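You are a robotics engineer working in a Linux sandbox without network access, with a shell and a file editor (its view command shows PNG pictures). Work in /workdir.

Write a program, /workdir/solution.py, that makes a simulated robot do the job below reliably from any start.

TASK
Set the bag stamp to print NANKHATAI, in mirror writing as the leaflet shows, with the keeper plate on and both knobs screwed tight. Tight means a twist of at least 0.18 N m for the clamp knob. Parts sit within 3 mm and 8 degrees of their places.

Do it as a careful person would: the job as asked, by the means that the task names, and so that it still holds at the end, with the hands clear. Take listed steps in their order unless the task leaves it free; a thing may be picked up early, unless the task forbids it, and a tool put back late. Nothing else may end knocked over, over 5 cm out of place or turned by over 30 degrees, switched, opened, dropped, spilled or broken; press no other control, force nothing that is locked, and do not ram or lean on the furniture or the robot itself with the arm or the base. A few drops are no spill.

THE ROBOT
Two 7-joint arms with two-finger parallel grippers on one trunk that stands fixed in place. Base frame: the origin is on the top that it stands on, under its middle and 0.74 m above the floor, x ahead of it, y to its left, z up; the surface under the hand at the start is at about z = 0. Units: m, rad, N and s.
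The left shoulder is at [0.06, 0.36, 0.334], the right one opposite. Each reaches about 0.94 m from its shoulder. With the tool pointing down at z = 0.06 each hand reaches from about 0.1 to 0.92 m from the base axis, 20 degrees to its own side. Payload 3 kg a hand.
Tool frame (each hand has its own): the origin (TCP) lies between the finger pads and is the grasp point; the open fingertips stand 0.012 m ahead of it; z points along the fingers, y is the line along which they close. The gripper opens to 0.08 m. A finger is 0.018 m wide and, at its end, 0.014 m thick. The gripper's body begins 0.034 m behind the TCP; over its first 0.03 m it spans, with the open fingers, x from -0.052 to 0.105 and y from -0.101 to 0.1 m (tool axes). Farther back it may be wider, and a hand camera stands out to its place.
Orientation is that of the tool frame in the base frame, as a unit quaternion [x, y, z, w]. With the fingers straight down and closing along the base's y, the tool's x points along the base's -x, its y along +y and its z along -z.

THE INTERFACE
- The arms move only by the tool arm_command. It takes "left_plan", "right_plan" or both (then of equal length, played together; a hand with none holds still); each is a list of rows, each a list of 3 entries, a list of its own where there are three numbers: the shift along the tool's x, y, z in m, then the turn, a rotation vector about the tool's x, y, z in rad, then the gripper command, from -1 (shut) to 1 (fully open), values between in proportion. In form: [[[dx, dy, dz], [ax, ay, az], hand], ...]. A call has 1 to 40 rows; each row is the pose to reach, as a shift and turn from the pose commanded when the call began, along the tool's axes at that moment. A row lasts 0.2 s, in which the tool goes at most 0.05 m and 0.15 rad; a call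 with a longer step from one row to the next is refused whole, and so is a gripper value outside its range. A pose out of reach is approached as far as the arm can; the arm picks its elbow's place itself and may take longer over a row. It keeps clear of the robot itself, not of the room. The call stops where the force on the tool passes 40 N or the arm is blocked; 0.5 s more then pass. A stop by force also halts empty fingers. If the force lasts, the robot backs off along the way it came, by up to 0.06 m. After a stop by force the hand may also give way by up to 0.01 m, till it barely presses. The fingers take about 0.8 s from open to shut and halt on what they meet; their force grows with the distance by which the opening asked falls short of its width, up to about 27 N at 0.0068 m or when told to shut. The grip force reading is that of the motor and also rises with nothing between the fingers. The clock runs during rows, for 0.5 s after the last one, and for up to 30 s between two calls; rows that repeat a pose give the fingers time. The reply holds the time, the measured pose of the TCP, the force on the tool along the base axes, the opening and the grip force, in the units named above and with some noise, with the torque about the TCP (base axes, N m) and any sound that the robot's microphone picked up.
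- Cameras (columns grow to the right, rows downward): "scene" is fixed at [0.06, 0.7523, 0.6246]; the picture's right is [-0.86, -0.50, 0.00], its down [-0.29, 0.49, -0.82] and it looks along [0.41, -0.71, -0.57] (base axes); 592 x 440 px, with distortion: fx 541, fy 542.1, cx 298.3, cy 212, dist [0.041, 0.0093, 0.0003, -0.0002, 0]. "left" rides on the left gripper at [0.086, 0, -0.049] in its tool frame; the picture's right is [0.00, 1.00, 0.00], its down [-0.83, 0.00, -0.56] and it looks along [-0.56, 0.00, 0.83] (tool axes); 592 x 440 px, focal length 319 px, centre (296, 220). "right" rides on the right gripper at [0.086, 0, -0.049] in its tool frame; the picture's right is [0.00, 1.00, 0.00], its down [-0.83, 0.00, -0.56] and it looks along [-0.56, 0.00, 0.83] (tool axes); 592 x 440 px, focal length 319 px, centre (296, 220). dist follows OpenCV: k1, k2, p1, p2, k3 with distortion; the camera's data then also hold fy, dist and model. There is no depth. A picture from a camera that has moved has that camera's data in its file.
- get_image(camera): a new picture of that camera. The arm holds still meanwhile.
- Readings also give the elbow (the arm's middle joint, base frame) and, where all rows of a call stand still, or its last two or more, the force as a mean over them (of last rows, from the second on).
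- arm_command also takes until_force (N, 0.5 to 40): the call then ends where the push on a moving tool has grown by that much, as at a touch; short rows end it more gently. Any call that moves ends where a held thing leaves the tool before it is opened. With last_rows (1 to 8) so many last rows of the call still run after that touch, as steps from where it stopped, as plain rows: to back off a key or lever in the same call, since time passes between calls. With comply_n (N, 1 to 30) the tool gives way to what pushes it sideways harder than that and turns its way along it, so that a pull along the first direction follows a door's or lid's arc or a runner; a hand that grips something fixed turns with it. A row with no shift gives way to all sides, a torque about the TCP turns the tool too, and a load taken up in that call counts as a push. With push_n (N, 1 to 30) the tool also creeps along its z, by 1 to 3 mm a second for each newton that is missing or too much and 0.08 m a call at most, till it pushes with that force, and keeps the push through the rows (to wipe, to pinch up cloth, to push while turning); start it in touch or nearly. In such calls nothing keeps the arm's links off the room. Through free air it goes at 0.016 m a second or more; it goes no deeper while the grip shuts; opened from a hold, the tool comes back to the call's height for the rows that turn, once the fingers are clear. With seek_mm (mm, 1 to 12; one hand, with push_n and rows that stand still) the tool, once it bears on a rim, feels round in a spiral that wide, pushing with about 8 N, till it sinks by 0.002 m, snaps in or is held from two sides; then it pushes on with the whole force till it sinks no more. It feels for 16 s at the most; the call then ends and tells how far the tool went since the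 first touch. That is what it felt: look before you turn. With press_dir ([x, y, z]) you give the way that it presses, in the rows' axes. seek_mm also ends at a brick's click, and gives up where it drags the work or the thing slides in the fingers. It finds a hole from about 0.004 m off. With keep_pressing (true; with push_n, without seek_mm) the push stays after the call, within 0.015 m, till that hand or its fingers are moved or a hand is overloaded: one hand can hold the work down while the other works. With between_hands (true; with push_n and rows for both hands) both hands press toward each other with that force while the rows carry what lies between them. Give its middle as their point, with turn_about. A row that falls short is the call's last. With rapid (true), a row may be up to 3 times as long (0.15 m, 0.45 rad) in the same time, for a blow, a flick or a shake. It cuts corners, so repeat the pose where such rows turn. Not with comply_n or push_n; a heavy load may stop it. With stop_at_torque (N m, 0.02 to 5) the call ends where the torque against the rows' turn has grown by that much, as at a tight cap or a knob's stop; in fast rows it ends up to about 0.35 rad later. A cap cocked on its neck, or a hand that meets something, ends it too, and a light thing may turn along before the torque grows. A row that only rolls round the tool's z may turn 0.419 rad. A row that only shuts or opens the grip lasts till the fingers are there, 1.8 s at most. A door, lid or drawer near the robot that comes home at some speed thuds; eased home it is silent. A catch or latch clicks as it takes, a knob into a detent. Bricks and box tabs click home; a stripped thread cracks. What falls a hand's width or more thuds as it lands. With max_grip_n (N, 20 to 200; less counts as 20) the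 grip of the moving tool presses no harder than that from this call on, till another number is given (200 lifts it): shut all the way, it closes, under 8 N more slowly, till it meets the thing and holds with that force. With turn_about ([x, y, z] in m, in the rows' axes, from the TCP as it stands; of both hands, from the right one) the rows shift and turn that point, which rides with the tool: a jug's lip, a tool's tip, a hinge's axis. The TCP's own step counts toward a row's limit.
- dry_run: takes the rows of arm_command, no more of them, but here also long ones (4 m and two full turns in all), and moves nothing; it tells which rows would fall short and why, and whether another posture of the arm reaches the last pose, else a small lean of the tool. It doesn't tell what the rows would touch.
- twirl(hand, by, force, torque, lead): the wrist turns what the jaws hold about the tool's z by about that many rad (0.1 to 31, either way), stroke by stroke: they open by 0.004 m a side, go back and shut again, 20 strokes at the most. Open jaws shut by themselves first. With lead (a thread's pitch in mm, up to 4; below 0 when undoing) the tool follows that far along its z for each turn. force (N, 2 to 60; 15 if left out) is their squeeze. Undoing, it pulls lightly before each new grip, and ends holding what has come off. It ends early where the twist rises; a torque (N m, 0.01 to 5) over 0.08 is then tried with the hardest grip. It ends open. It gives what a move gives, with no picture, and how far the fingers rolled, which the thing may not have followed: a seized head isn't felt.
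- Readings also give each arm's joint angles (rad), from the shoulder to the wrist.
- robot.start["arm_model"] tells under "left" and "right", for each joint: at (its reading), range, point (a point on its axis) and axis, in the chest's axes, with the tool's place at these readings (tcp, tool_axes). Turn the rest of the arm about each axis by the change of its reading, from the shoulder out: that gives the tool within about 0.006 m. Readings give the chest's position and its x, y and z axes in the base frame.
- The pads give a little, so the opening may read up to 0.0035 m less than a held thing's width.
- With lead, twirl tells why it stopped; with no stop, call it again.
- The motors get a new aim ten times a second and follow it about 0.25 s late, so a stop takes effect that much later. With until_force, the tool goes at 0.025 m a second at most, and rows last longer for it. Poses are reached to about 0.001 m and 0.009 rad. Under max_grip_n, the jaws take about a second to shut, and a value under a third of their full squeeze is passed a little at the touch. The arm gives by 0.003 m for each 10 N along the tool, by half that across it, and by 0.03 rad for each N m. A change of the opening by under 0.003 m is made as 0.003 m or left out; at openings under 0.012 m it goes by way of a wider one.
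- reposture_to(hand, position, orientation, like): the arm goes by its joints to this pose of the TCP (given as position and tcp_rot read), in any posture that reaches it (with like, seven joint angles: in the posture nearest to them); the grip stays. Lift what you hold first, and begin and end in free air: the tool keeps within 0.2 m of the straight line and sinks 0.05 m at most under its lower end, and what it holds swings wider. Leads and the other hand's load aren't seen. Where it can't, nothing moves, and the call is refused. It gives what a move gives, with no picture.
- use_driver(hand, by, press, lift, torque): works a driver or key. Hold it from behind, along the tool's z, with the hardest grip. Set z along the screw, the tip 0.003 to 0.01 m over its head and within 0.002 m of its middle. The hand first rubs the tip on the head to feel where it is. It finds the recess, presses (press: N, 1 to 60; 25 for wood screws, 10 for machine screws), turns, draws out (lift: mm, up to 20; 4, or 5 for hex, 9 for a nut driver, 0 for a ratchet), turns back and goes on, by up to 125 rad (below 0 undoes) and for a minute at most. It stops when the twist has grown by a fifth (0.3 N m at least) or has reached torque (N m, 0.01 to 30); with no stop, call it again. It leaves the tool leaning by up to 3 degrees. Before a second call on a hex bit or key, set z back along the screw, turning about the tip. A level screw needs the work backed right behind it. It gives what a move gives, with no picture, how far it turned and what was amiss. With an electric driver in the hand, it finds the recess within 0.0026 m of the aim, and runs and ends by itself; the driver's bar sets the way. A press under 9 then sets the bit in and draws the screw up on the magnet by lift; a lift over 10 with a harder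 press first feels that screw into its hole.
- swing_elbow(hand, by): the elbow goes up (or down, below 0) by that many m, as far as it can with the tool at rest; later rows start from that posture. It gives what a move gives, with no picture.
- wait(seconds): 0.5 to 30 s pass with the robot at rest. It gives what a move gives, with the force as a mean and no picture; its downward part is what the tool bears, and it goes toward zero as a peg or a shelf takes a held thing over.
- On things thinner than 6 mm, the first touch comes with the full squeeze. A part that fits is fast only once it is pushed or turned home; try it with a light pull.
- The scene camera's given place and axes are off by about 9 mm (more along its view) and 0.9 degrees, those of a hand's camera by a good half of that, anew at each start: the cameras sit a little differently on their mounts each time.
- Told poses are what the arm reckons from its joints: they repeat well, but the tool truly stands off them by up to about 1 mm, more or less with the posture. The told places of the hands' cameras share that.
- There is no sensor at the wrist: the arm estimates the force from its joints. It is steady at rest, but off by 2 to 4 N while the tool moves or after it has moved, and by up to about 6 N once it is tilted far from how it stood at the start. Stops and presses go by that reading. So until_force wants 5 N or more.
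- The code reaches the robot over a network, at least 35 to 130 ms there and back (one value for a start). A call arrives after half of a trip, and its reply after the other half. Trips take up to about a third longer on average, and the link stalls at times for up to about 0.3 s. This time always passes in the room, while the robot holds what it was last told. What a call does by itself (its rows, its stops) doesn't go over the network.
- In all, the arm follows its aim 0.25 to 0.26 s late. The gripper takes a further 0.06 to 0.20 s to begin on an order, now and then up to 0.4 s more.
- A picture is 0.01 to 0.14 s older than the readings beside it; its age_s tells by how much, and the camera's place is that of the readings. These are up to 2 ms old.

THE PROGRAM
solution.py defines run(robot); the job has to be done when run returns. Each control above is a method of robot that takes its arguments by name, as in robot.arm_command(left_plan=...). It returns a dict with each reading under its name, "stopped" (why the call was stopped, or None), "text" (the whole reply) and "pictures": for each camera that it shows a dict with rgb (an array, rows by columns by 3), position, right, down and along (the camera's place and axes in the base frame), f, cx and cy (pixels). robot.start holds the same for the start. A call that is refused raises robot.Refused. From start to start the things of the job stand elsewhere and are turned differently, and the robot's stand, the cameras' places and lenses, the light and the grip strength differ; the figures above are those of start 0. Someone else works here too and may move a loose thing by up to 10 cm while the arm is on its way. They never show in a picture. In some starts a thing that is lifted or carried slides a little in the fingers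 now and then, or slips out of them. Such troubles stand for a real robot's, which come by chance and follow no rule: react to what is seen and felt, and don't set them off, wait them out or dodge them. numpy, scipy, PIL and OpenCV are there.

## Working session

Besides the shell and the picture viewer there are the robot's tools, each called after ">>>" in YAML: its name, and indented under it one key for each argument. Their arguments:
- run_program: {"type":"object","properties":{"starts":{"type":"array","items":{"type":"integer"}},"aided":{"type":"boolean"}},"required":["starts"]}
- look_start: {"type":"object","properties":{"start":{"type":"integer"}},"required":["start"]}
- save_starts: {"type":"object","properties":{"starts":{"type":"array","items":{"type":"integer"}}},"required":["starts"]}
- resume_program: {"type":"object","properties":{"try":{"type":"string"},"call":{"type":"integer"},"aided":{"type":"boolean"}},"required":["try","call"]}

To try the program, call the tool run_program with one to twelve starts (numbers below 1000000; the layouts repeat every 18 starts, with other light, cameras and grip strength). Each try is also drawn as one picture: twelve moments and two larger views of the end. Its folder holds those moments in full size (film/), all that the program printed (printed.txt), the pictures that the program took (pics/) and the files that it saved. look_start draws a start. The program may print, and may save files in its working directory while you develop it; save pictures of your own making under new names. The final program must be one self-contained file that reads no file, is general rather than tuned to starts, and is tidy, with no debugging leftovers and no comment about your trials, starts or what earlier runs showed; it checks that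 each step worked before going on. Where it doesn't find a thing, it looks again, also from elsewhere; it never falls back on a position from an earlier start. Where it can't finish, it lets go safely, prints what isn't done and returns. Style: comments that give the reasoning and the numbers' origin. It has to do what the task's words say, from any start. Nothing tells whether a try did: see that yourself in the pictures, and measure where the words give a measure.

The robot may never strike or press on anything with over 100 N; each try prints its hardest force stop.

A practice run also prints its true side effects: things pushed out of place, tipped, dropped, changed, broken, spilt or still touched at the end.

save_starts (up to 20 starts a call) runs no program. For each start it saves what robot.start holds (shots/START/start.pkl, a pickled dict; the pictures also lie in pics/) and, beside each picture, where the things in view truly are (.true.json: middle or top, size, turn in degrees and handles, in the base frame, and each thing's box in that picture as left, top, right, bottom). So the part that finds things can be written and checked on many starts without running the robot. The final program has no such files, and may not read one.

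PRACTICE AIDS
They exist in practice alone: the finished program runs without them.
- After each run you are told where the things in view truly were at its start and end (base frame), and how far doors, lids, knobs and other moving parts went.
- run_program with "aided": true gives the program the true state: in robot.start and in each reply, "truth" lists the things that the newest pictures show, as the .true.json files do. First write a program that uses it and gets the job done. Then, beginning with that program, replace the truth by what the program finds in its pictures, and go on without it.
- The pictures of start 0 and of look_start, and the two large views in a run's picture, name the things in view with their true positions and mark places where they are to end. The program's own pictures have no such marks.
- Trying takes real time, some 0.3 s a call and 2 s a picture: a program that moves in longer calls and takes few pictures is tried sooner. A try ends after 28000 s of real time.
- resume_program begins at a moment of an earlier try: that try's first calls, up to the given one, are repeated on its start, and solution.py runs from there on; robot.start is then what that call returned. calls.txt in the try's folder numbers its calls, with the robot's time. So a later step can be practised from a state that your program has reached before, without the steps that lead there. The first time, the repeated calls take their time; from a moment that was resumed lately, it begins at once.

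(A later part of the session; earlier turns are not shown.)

```bash
cd /workdir; wc -l dev/p*.py; cat build.sh
```

```text
## Physics (run 006)
Insert with truth works (until_force 6, step 2mm); after a force stop "the commanded pose now lies on the row's line, as far along as the tool got". Grip widths read: block y 18.4-18.7, plate 41.5, knob 24.8-25.2.
Start 0 has slips (block slid 3.5mm, plate 2mm). Knob: touches thread with its bottom at z=28, seated z=22; pitch 1mm, ~38 rad; twirl(by=20,torque=.25,lead=1) does ~17 rad in 60 s; stopped='the twist at the wrist rose to the torque asked for'; ends open (39mm). Holder heavy: did not turn at .25 Nm, drifted 3mm. Holder sides reflect wood.
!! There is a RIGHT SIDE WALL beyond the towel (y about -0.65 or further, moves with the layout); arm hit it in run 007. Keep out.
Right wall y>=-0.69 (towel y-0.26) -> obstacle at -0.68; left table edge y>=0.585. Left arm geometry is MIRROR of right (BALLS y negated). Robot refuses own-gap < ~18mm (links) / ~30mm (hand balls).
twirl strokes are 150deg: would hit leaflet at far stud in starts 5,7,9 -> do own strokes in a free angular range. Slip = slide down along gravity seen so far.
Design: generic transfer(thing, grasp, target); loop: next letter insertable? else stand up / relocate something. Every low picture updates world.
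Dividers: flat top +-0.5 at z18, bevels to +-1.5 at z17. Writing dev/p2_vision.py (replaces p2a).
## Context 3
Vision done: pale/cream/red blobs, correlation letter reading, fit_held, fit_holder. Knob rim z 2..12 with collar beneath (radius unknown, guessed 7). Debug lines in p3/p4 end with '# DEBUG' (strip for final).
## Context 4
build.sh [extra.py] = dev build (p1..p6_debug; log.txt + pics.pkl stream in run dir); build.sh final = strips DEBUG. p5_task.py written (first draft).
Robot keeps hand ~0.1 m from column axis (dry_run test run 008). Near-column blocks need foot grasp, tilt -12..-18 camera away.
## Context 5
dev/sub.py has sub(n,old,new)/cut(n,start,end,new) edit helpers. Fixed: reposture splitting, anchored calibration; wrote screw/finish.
   514 dev/p1_motion.py
   556 dev/p2_old.py
   645 dev/p2_vision.py
   196 dev/p2a.py
   213 dev/p3_old.py
   344 dev/p3_scene.py
   231 dev/p4_old.py
   295 dev/p4_plan.py
   531 dev/p5_task.py
    68 dev/p6_debug.py
  3593 total
#!/bin/sh
cd /workdir
if [ "$1" = final ]; then cat dev/p1_motion.py dev/p2_vision.py dev/p3_scene.py dev/p4_plan.py dev/p5_task.py | grep -v '# DEBUG' > solution.py
else cat dev/p1_motion.py dev/p2_vision.py dev/p3_scene.py dev/p4_plan.py dev/p5_task.py dev/p6_debug.py $@ > solution.py; fi
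python3 -m py_compile solution.py
```

```bash
cd /workdir; cat dev/p1_motion.py
```

```text
import itertools
from collections import defaultdict
from dataclasses import dataclass, field, replace

import cv2
import numpy as np
from scipy import ndimage
from scipy.spatial.transform import Rotation

MM = 1e-3
DEG = np.pi / 180


class Trouble(Exception):
    """A step did not work out; the caller looks again and retries, or gives up."""


# ----------------------------------------------------------------------------------------------
# Poses and boxes
# ----------------------------------------------------------------------------------------------

def rot(axis, angle):
    """Rotation matrices about the x (0), y (1) or z (2) axis, for one angle or an array."""
    angle = np.asarray(angle, float)
    i, j = (axis + 1) % 3, (axis + 2) % 3
    R = np.zeros(angle.shape + (3, 3))
    R[..., axis, axis] = 1
    R[..., i, i] = R[..., j, j] = np.cos(angle)
    R[..., j, i] = np.sin(angle)
    R[..., i, j] = -R[..., j, i]
    return R


def pose(p=(0, 0, 0), R=np.eye(3)):
    """4 x 4 poses from positions and rotation matrices."""
    p, R = np.asarray(p, float), np.asarray(R, float)
    T = np.zeros(np.broadcast_shapes(p.shape[:-1], R.shape[:-2]) + (4, 4))
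    T[..., :3, :3], T[..., :3, 3], T[..., 3, 3] = R, p, 1
    return T


def shift(x=0.0, y=0.0, z=0.0):
    return pose((x, y, z))


def spin(axis, angle):
    return pose(R=rot(axis, angle))


def flat(x, y, z, yaw):
    return pose((x, y, z), rot(2, yaw))


def twist(v):
    """The pose for six numbers: a shift and a rotation vector."""
    return pose(v[:3], cv2.Rodrigues(np.asarray(v[3:6], float))[0])


def rotvec(R):
    return Rotation.from_matrix(R[..., :3, :3]).as_rotvec()


def inv(T):
    return np.linalg.inv(T)


def carry(T, points):
    """Points given in the frame T, in the frame that T is given in."""
    return np.asarray(points, float) @ T[:3, :3].T + T[:3, 3]


def norm(v):
    return np.linalg.norm(v, axis=-1)


def apart(A, B):
    """Distance and angle between two poses."""
    return norm(A[:3, 3] - B[:3, 3]), norm(rotvec(inv(A) @ B))


def between(A, B, part):
    """The pose that part of the way from A to B."""
    return shift(*(B - A)[:3, 3] * part) @ A @ twist(np.r_[0, 0, 0, rotvec(inv(A) @ B) * part])


def yaw_of(T):
    return np.arctan2(T[1, 0], T[0, 0])


def wrap(angle):
    return (angle + np.pi) % (2 * np.pi) - np.pi


DOWN = spin(1, np.pi)  # the tool with its fingers straight down, its camera nearest the robot


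@dataclass
class Boxes:
    """A set of oriented boxes: the poses of their middles and their half sizes."""
    T: np.ndarray
    half: np.ndarray

    @staticmethod
    def mm(*spans):
        """Boxes from (x0, x1, y0, y1, z0, z1) in millimetres."""
        s = np.array(spans, float).reshape(-1, 3, 2) * MM
        return Boxes(pose(s.mean(2)), np.abs(s[..., 1] - s[..., 0]) / 2)

    def at(self, T):
        """The boxes carried to one pose, or copies of them at each of several."""
        moved = np.reshape(T, (-1, 1, 4, 4)) @ self.T
        return Boxes(moved.reshape(-1, 4, 4), np.tile(self.half, (len(moved), 1)))

    def __add__(self, other):
        return Boxes(np.concatenate([self.T, other.T]), np.concatenate([self.half, other.half]))

    def __getitem__(self, which):
        return Boxes(self.T[which], self.half[which])

    def grown(self, by):
        return Boxes(self.T, self.half + by)

    def near(self, point, within):
        return self[norm(np.maximum(np.abs(self.local(point)) - self.half, 0)) < within]

    @property
    def corners(self):
        """The eight corners of each box: (boxes, 8, 3)."""
        own = self.half[:, None] * np.array(list(itertools.product((-1, 1), repeat=3)))
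        return own @ self.T[:, :3, :3].swapaxes(1, 2) + self.T[:, None, :3, 3]

    def local(self, points):
        """Points in the axes of every box: (points, boxes, 3)."""
        R, c = self.T[:, :3, :3], self.T[:, :3, 3]
        return np.tensordot(points, R, ([-1], [1])) - np.einsum("bi,bij->bj", c, R)

    def distance(self, points):
        """From each point to the nearest box; below zero inside one."""
        d = np.abs(self.local(points)) - self.half
        return (norm(np.maximum(d, 0)) + np.minimum(d.max(-1), 0)).min(-1, initial=1.0)

    def gaps(self, other, enough=0.03):
        """From each box to the nearest of the others, by separating axes, up to `enough`."""
        out = np.full(len(self.T), enough)
        beyond = np.maximum(np.abs(other.local(self.T[:, :3, 3])) - other.half, 0)
        i, j = np.nonzero(norm(beyond) < norm(self.half)[:, None] + enough)
        A, B = self.T[i, :3, :3].swapaxes(1, 2), other.T[j, :3, :3].swapaxes(1, 2)
        crossed = np.cross(A[:, :, None], B[:, None]).reshape(-1, 9, 3)
        axes = np.concatenate([A, B, crossed / np.maximum(norm(crossed), 1e-6)[..., None]], 1)
        reach = (np.abs(axes @ A.swapaxes(1, 2)) @ self.half[i, :, None]
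                 + np.abs(axes @ B.swapaxes(1, 2)) @ other.half[j, :, None])
        gap = (np.abs(axes @ (self.T[i, :3, 3:] - other.T[j, :3, 3:])) - reach)[..., 0]
        np.minimum.at(out, i, np.where(norm(axes) > 0.5, gap, -1).max(1, initial=-1))
        return out

    def hide(self, eye, points):
        """Which points have a box between them and the eye."""
        a, b = self.local(eye[None]), self.local(points)
        d = np.where(np.abs(b - a) < 1e-9, 1e-9, b - a)
        t0, t1 = (-self.half - a) / d, (self.half - a) / d
        enter, leave = np.minimum(t0, t1).max(-1), np.maximum(t0, t1).min(-1)
        return ((enter < leave) & (leave > 0) & (enter < 1)).any(1)


NOTHING = Boxes(np.zeros((0, 4, 4)), np.zeros((0, 3)))
TABLE = Boxes.mm((-500, 1500, -1500, 1500, -200, 0))
CLUTTER = Boxes.mm((100, 1500, -1500, 1500, 0, 35))     # where a block may have been put unseen


# ----------------------------------------------------------------------------------------------
# The arms
# ----------------------------------------------------------------------------------------------

# The hand in tool axes: the spans that the robot's description gives, split into palm, rear box,
# camera stalk and camera as one hand's camera shows the other hand.
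PALM = (Boxes.mm((-22, 22, -102, 102, -64, -34), (-32, 32, -104, 104, -150, -64),
                 (-52, -20, -19, 19, -85, -46), (30, 95, -7, 7, -100, -66))
        + Boxes.mm((-15, 15, -15, 15, -15, 15)).at(shift(0.1, 0, -0.067) @ spin(1, -34 * DEG)))

# Links, from arm_model: shoulder to elbow, elbow to wrist and wrist to TCP, each in its own axes.
UPPER_ARM, FOREARM, WRIST = np.array([[0.0825, 0, 0.316], [-0.0825, 0, 0.384], [-0.088, 0, 0.207]])

# Balls that cover the right arm's links: the joint whose frame carries each, its middle and its
# radius in mm. The left arm is the mirror image.
BALLS = np.array([
    (0, -10, 0, -290, 85), (0, 0, 0, -200, 65), (0, 0, 0, -120, 68), (1, 0, -65, 0, 68),
    (1, 0, 65, 0, 68), (2, 0, 0, 100, 72), (2, 0, 0, 190, 66), (3, 45, 30, 270, 66),
    (4, 0, 52, 0, 62), (4, 0, -52, 0, 62), (4, -82, 0, 90, 66), (4, -82, 0, 170, 62),
    (5, 0, 60, -150, 48), (5, 0, 85, -80, 42), (5, 0, 75, 0, 58), (5, 0, 0, 0, 58),
    (7, 0, 0, -225, 58), (7, 0, 0, -175, 52), (7, 0, 0, -130, 50)], float)
FIRST_FREE_BALL = 6   # the ones before it belong to the column, which stands on the table
HAND_BALLS = np.array([(0, y, z, 31) for y in (-75, -25, 25, 75) for z in (-60, -110)]
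                      + [(100, 0, -67, 17), (-32, 0, -65, 22), (0, 0, 0, 15)], float) * MM


def fingers(opening):
    """The two fingers: a tip 18 mm wide and 15 mm thick, and a stem that bends outward."""
    h = opening / 2 / MM
    return Boxes.mm(*[(-x, x, s * (h + y0), s * (h + y1), z0, z1) for s in (-1, 1)
                      for x, y0, y1, z0, z1 in ((9, 0, 15, -10, 12), (10, 5, 21, -17, -10),
                                                (11, 10, 27, -34, -17))])


def hand_gap(poses, opening, obstacles, enough=0.03):
    """The least room round the hand at each pose."""
    hand = PALM + fingers(opening)
    return hand.at(np.array(poses)).gaps(obstacles, enough).reshape(-1, len(hand.T)).min(1)


class Chain:
    """One arm's kinematics. Its joints turn about z, y, z, y, z, y, z; the left one's z are reversed."""

    def __init__(self, model, chest):
        self.shoulder = np.add(chest, model["point"][0])
        side = np.sign(model["axis"][0][2])
        self.sign = np.array([side, 1, side, 1, side, 1, side])
        self.low, self.high = np.array(model["range"]).T

    def frames(self, q):
        """The frames of the column and of the seven links, the last at the TCP: (8, ..., 4, 4)."""
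        u = np.asarray(q) * self.sign
        out = [pose(self.shoulder, rot(2, np.zeros(u.shape[:-1])))]
        for k in range(7):
            link = {3: UPPER_ARM, 4: FOREARM, 6: WRIST}.get(k, (0, 0, 0))
            out.append(out[-1] @ pose(link, rot(2 - k % 2, u[..., k])))
        return np.array(out)

    def tool(self, q):
        return self.frames(q)[7]

    def balls(self, q):
        """Middles and radii of the balls round the links, then of those round the hand."""
        F = self.frames(np.reshape(q, (-1, 7)))
        joint = np.r_[BALLS[:, 0].astype(int), [7] * len(HAND_BALLS)]
        ball = np.vstack([BALLS[:, 1:] * MM, HAND_BALLS]) * [1, self.sign[0], 1, 1]
        middles = np.einsum("bnij,bj->nbi", F[joint, :, :3, :3], ball[:, :3])
        return middles + F[joint, :, :3, 3].swapaxes(0, 1), ball[:, 3]

    def solve(self, T, count=150):
        """All postures that reach T: the last joint is stepped through, the rest follow from it."""
        u7 = np.linspace(self.low[6], self.high[6], count) * self.sign[6]
        R6 = T[:3, :3] @ rot(2, -u7)
        wrist = T[:3, 3] - R6 @ WRIST - self.shoulder
        bend = np.arctan2(UPPER_ARM[0], UPPER_ARM[2]) - np.arctan2(FOREARM[0], FOREARM[2])
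        a, b = norm(UPPER_ARM), norm(FOREARM)
        out = []
        with np.errstate(invalid="ignore", divide="ignore"):
            u4 = bend + np.arccos((norm(wrist) ** 2 - a * a - b * b) / (2 * a * b))
            seen4 = rot(1, -u4) @ UPPER_ARM + FOREARM       # the wrist in the forearm's axes
            seen6 = np.einsum("nji,nj->ni", R6, wrist)      # and in those of the sixth link
            first = np.arcsin(-seen6[:, 1] / seen4[:, 0])
            for u5 in (first, wrap(np.pi - first)):
                u6 = (np.arctan2(seen4[:, 0] * np.cos(u5), seen4[:, 2])
                      - np.arctan2(seen6[:, 0], seen6[:, 2]))
                R3 = R6 @ rot(1, -u6) @ rot(2, -u5) @ rot(1, -u4)
                for s in (1, -1):
                    out.append(np.stack([np.arctan2(s * R3[:, 1, 2], s * R3[:, 0, 2]),
                                         s * np.arccos(R3[:, 2, 2]),
                                         np.arctan2(s * R3[:, 2, 1], -s * R3[:, 2, 0]),
                                         u4, u5, wrap(u6), u7], 1))
            q = np.vstack(out) * self.sign
            return q[self.slack(q) > 0.04]

    def follow(self, q, A, B):
        """Takes postures from pose A to B by the least joint motion; tells which ones get there."""
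        distance, angle = apart(A, B)
        count = int(max(distance / 0.04, angle / 0.3)) + 1
        for k in np.r_[np.arange(1, count + 1) / count, 1, 1]:
            F, T = self.frames(q), between(A, B, k)
            axes = np.stack([F[j + 1, :, :3, 2 - j % 2] * self.sign[j] for j in range(7)], 2)
            arms = (F[7, :, :3, 3] - F[1:, :, :3, 3]).transpose(1, 2, 0)
            J = np.concatenate([np.cross(axes, arms, axis=1), axes], 1)
            error = np.c_[T[:3, 3] - F[7, :, :3, 3], rotvec(T @ inv(F[7]))]
            Jt = J.swapaxes(1, 2)
            q = q + (Jt @ np.linalg.solve(J @ Jt + 1e-4 * np.eye(6), error[..., None]))[..., 0]
        return q, (norm(error) < 0.003) & (self.slack(q) > 0.02)

    def slack(self, q):
        """How far the tightest joint is from its end, in rad."""
        return np.minimum(q - self.low, self.high - q).min(-1)


class Arm:
    """Plans and makes one arm's moves. `scene` gives what stands in the way."""

    def __init__(self, robot, name, scene):
        self.robot, self.name, self.scene = robot, name, scene
        self.chain = Chain(robot.start["arm_model"][name], robot.start["chest position"])
        self.other = None
        self.opening = 0.08     # as commanded
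        self.load = NOTHING     # what the hand holds, in tool axes
        self.read(robot.start)
        self.aim = self.T       # as commanded: rows count from here

    def read(self, reply):
        get = lambda key: np.array(reply[f"{self.name}_{key}"], float)
        self.T = pose(get("position"), Rotation.from_quat(get("tcp_rot")).as_matrix())
        self.q, self.force = get("joint angles"), get("wrist_force")
        self.width = float(get("grip_width"))
        return reply

    # Planning

    def link_gap(self, q, obstacles):
        """The least room between the links and the obstacles, the other arm and the own column.

        The robot keeps a margin to itself and refuses postures within it: some 10 mm between these
        balls of the two arms, 18 mm between wrist and column and 30 mm between hand and column.
        """
        middles, radii = self.chain.balls(q)
        free = slice(FIRST_FREE_BALL, len(BALLS))
        room = (obstacles.distance(middles[:, free]) - radii[free]).min(1)
        theirs, _ = self.other.chain.balls(self.other.q)
        across = (norm(middles[:, FIRST_FREE_BALL:, None] - theirs[0]) - radii
                  - np.where(np.arange(len(radii)) < 3, 0.03, 0.01))
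        room = np.minimum(room, (across - radii[FIRST_FREE_BALL:, None]).min((1, 2)))
        wrist, column = slice(12, None), slice(0, FIRST_FREE_BALL + 1)
        own = norm(middles[:, wrist, None] - middles[:, None, column]) - radii[column]
        margins = np.where(np.arange(len(radii)) < len(BALLS), 0.018, 0.03)
        return np.minimum(room, (own - (radii + margins)[wrist, None]).min((1, 2)))

    def postures(self, poses, obstacles):
        """Postures for the first pose from which the others follow without a jump, with costs.

        The cost grows near a joint's end, near the stretched arm, near things and with the elbow
        low; the sum is taken at the worst of the poses.
        """
        start = q = self.chain.solve(poses[0])
        cost = np.zeros(len(q))
        for k, T in enumerate(poses):
            if k and len(q):
                q, followed = self.chain.follow(q, poses[k - 1], T)
                start, q, cost = start[followed], q[followed], cost[followed]
            if not len(q):
                break
            room = self.link_gap(q, obstacles)
            here = (8 * np.maximum(0.35 - self.chain.slack(q), 0) + 3 * np.maximum(1.0 - q[:, 3], 0)
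                    + 60 * np.maximum(0.035 - room, 0) + np.abs(q[:, [2, 4]]) @ [0.25, 0.5]
                    + 4 * np.maximum(0.5 - self.chain.frames(q)[4, :, 2, 3], 0))
            keep = room > 0.003
            start, q, cost = start[keep], q[keep], np.maximum(cost, here)[keep]
        return start, cost

    def effort(self, poses, obstacles):
        """The cost of the best posture for these poses; infinite if there is none."""
        return self.ranked(poses, obstacles)[1].min(initial=np.inf)

    def ranked(self, poses, obstacles):
        """The same postures, best first, counting also the way to them."""
        q, cost = self.postures(poses, obstacles)
        way = np.abs(q - self.q)
        cost = cost + (0.5 if len(self.load.T) else 0.25) * way[:, :6].sum(1) + 0.1 * way[:, 6]
        order = np.argsort(cost)
        return q[order], cost[order]

    def path_room(self, q, obstacles):
        """Room at each posture of a path, for links, hand and load."""
        poses = self.chain.tool(q)
        room = np.minimum(self.link_gap(q, obstacles) + 0.01,
                          hand_gap(poses, max(self.opening, self.width), obstacles))
        if len(self.load.T):
            gaps = self.load.at(poses).gaps(obstacles)
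            room = np.minimum(room, gaps.reshape(len(q), -1).min(1))
        return room

    def route(self, goal, obstacles, wander):
        """Postures to pass on the way to the goal, joined by straight moves of the joints; or None."""
        ends = np.array([self.q, goal])
        end_room, end_points = self.path_room(ends, obstacles), self.chain.tool(ends)[:, :3, 3]

        def free(a, b):
            # 20 mm of room are asked on the way, less only where an end itself has less.
            q = np.linspace(a, b, int(np.abs(b - a).max() / 0.03) + 2)
            away = norm(self.chain.tool(q)[:, None, :3, 3] - end_points)
            asked = np.minimum((end_room - 0.002 + 0.15 * away).min(1), 0.02)
            return (self.path_room(q, obstacles) >= asked).all()

        def moved(q, point):
            T = self.chain.tool(q)
            (there,), (followed,) = self.chain.follow(q[None], T, pose(point, T[:3, :3]))
            return there if followed else q

        def shortened(path):
            k = next((k for k in range(len(path) - 1, 1, -1) if free(path[0], path[k])), 1)
            return path[k:k + 1] + (shortened(path[k:]) if k < len(path) - 1 else [])

        if free(self.q, goal):
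            return [goal]
        # A straight move of the joints makes the tool sag, so the way is drawn up to a level line.
        for by, ahead in itertools.product((0.01, 0.05, 0.1, 0.17), (0, 0.06)):
            out = np.outer([0, 0.7, 1, 0.7, 0], [ahead, 0, 0]) + [0, 0, by]
            path = [self.q, *map(moved, np.linspace(*ends, 5), np.linspace(*end_points, 5) + out), goal]
            if all(map(free, path, path[1:])):
                return shortened(path)
        # Failing that, two trees of random postures grow from the ends until they meet.
        random = np.random.default_rng(0)
        trees = [[[end]] + [[end, up] for up in (moved(end, point + [0, 0, by]) for by in (0.05, 0.12))
                            if free(end, up)] for end, point in zip(ends, end_points)]
        for attempt in range(300 if wander else 0):
            mine, theirs = trees[attempt % 2], trees[1 - attempt % 2]
            part = random.uniform()
            wish = self.q + part * (goal - self.q) + random.normal(0, 0.5, 7)
            wish = moved(np.clip(wish, self.chain.low + 0.1, self.chain.high - 0.1),
                         np.array([1 - part, part]) @ end_points + random.normal([0, 0, 0.1], 0.06))
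            branch = min(mine, key=lambda path: norm(path[-1] - wish))
            if free(branch[-1], wish):
                mine.append(branch + [wish])
                meets = min(theirs, key=lambda path: norm(path[-1] - wish))
                if free(wish, meets[-1]):
                    return shortened((mine[-1] + meets[::-1])[::-1 if attempt % 2 else 1])
        return None

    # Moving

    def command(self, control, **arguments):
        try:
            return self.read(getattr(self.robot, control)(**arguments))
        except self.robot.Refused as refusal:
            raise Trouble(f"the {self.name} arm refuses {control}: {refusal}")

    def reposture(self, q):
        """Goes straight in the joints, in legs that keep near enough to a straight move of the tool
        for reposture_to; with a load it also minds how the tool tilts."""
        poses = self.chain.tool(np.linspace(self.q, q, 13))
        direct = np.array([between(poses[0], poses[-1], part) for part in np.linspace(0, 1, 13)])
        if (norm((poses - direct)[:, :3, 3]).max() < 0.12
                and poses[:, 2, 3].min() > direct[:, 2, 3].min() - 0.03
                and (norm((poses - direct)[:, 2, :3]).max() < 10 * DEG or not len(self.load.T))):
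            T = poses[-1]
            try:
                reply = self.command("reposture_to", hand=self.name, position=T[:3, 3].tolist(), like=q.tolist(),
                                     orientation=Rotation.from_matrix(T[:3, :3]).as_quat().tolist())
            except Trouble:
                if np.abs(q - self.q).max() < 0.3:
                    raise
            else:
                if self.arrive(T) and not reply["stopped"]:
                    return
                raise Trouble(f"the {self.name} arm was stopped on its way: {reply['stopped']}")
        self.reposture((self.q + q) / 2)
        self.reposture(q)

    def arrive(self, T):
        """Notes the commanded pose: T if the tool got there, else where the tool stands."""
        distance, angle = apart(self.T, T)
        there = distance < 0.003 and angle < 0.03
        self.aim = T if there else self.T
        return there

    def go(self, poses):
        """Travels to the first pose, in a posture that also suits the others."""
        obstacles = self.scene.obstacles()
        found, goals = self.ranked(poses, obstacles)[0], []
        while len(found) and len(goals) < 3:
            goals.append(found[0])
            found = found[np.abs(found - found[0]).max(1) > 0.4]
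        for wander in (False, True):
            for k, goal in enumerate(goals):
                path = goal is not None and self.route(goal, obstacles + CLUTTER, wander)
                if path:
                    log("route", k, wander, len(path)) if k or wander else 0  # DEBUG
                    goals[k] = None
                    for q in path:
                        self.reposture(q)
                    if len(poses) == 1 or self.reaches(poses[1:]):
                        return
        raise Trouble(f"the {self.name} arm finds no way to {poses[0][:3, 3].round(3)}")

    def rows(self, poses):
        hand = float(np.clip(self.opening / 0.04 - 1, -1, 1))
        steps = inv(self.aim) @ np.array(poses)
        return [[S[:3, 3].tolist(), rotvec(S).tolist(), hand] for S in steps]

    def reaches(self, poses):
        """Whether the robot itself finds these poses in reach from where the arm stands."""
        reply = self.robot.dry_run(**{f"{self.name}_plan": self.rows(poses)})
        return "fall short" not in reply["text"]

    def move(self, *targets, step=0.025, turn=0.12, rest=0, **options):
        """Moves the tool in straight lines. Returns why the call was stopped, or None."""
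        poses = [self.aim]
        for T in targets:
            A, (distance, angle) = poses[-1], apart(poses[-1], T)
            count = max(1, int(np.ceil(max(distance / step, angle / turn))))
            poses += [between(A, T, k / count) for k in range(1, count + 1)]
        poses = poses[1:] + poses[-1:] * rest
        for first in range(0, len(poses), 40):
            part = poses[first:first + 40]
            reply = self.command("arm_command", **{f"{self.name}_plan": self.rows(part)}, **options)
            if reply["stopped"]:
                self.aim = self.T
                return reply["stopped"]
            if not self.arrive(part[-1]):
                return "fell short"
        return None

    def glide(self, *targets, **options):
        """A move through free air, which nothing should stop."""
        stopped = self.move(*targets, **options)
        if stopped:
            raise Trouble(f"the {self.name} arm stopped: {stopped}")

    def grip(self, opening, **options):
        """Sets the fingers and returns the width they come to."""
        self.opening = opening
        self.move(self.aim, **options)
        return self.width

    def twirl(self, by, torque, pitch):
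        """Turns what is between the fingers and lets go. Tells whether the twist rose to the torque."""
        reply = self.command("twirl", hand=self.name, by=by, torque=torque, lead=pitch / MM)
        log("twirl", round(by, 2), reply.get("fingers rolled"), reply.get("strokes"), "turned %.2f" % rotvec(inv(self.aim) @ self.T)[2], (self.T - self.aim)[:3, 3] / MM, "w %.1f" % (self.width / MM), "q7 %.2f" % self.q[6], self.force)  # DEBUG
        self.aim, self.opening = self.T, self.width
        return "twist" in (reply["stopped"] or "")
```

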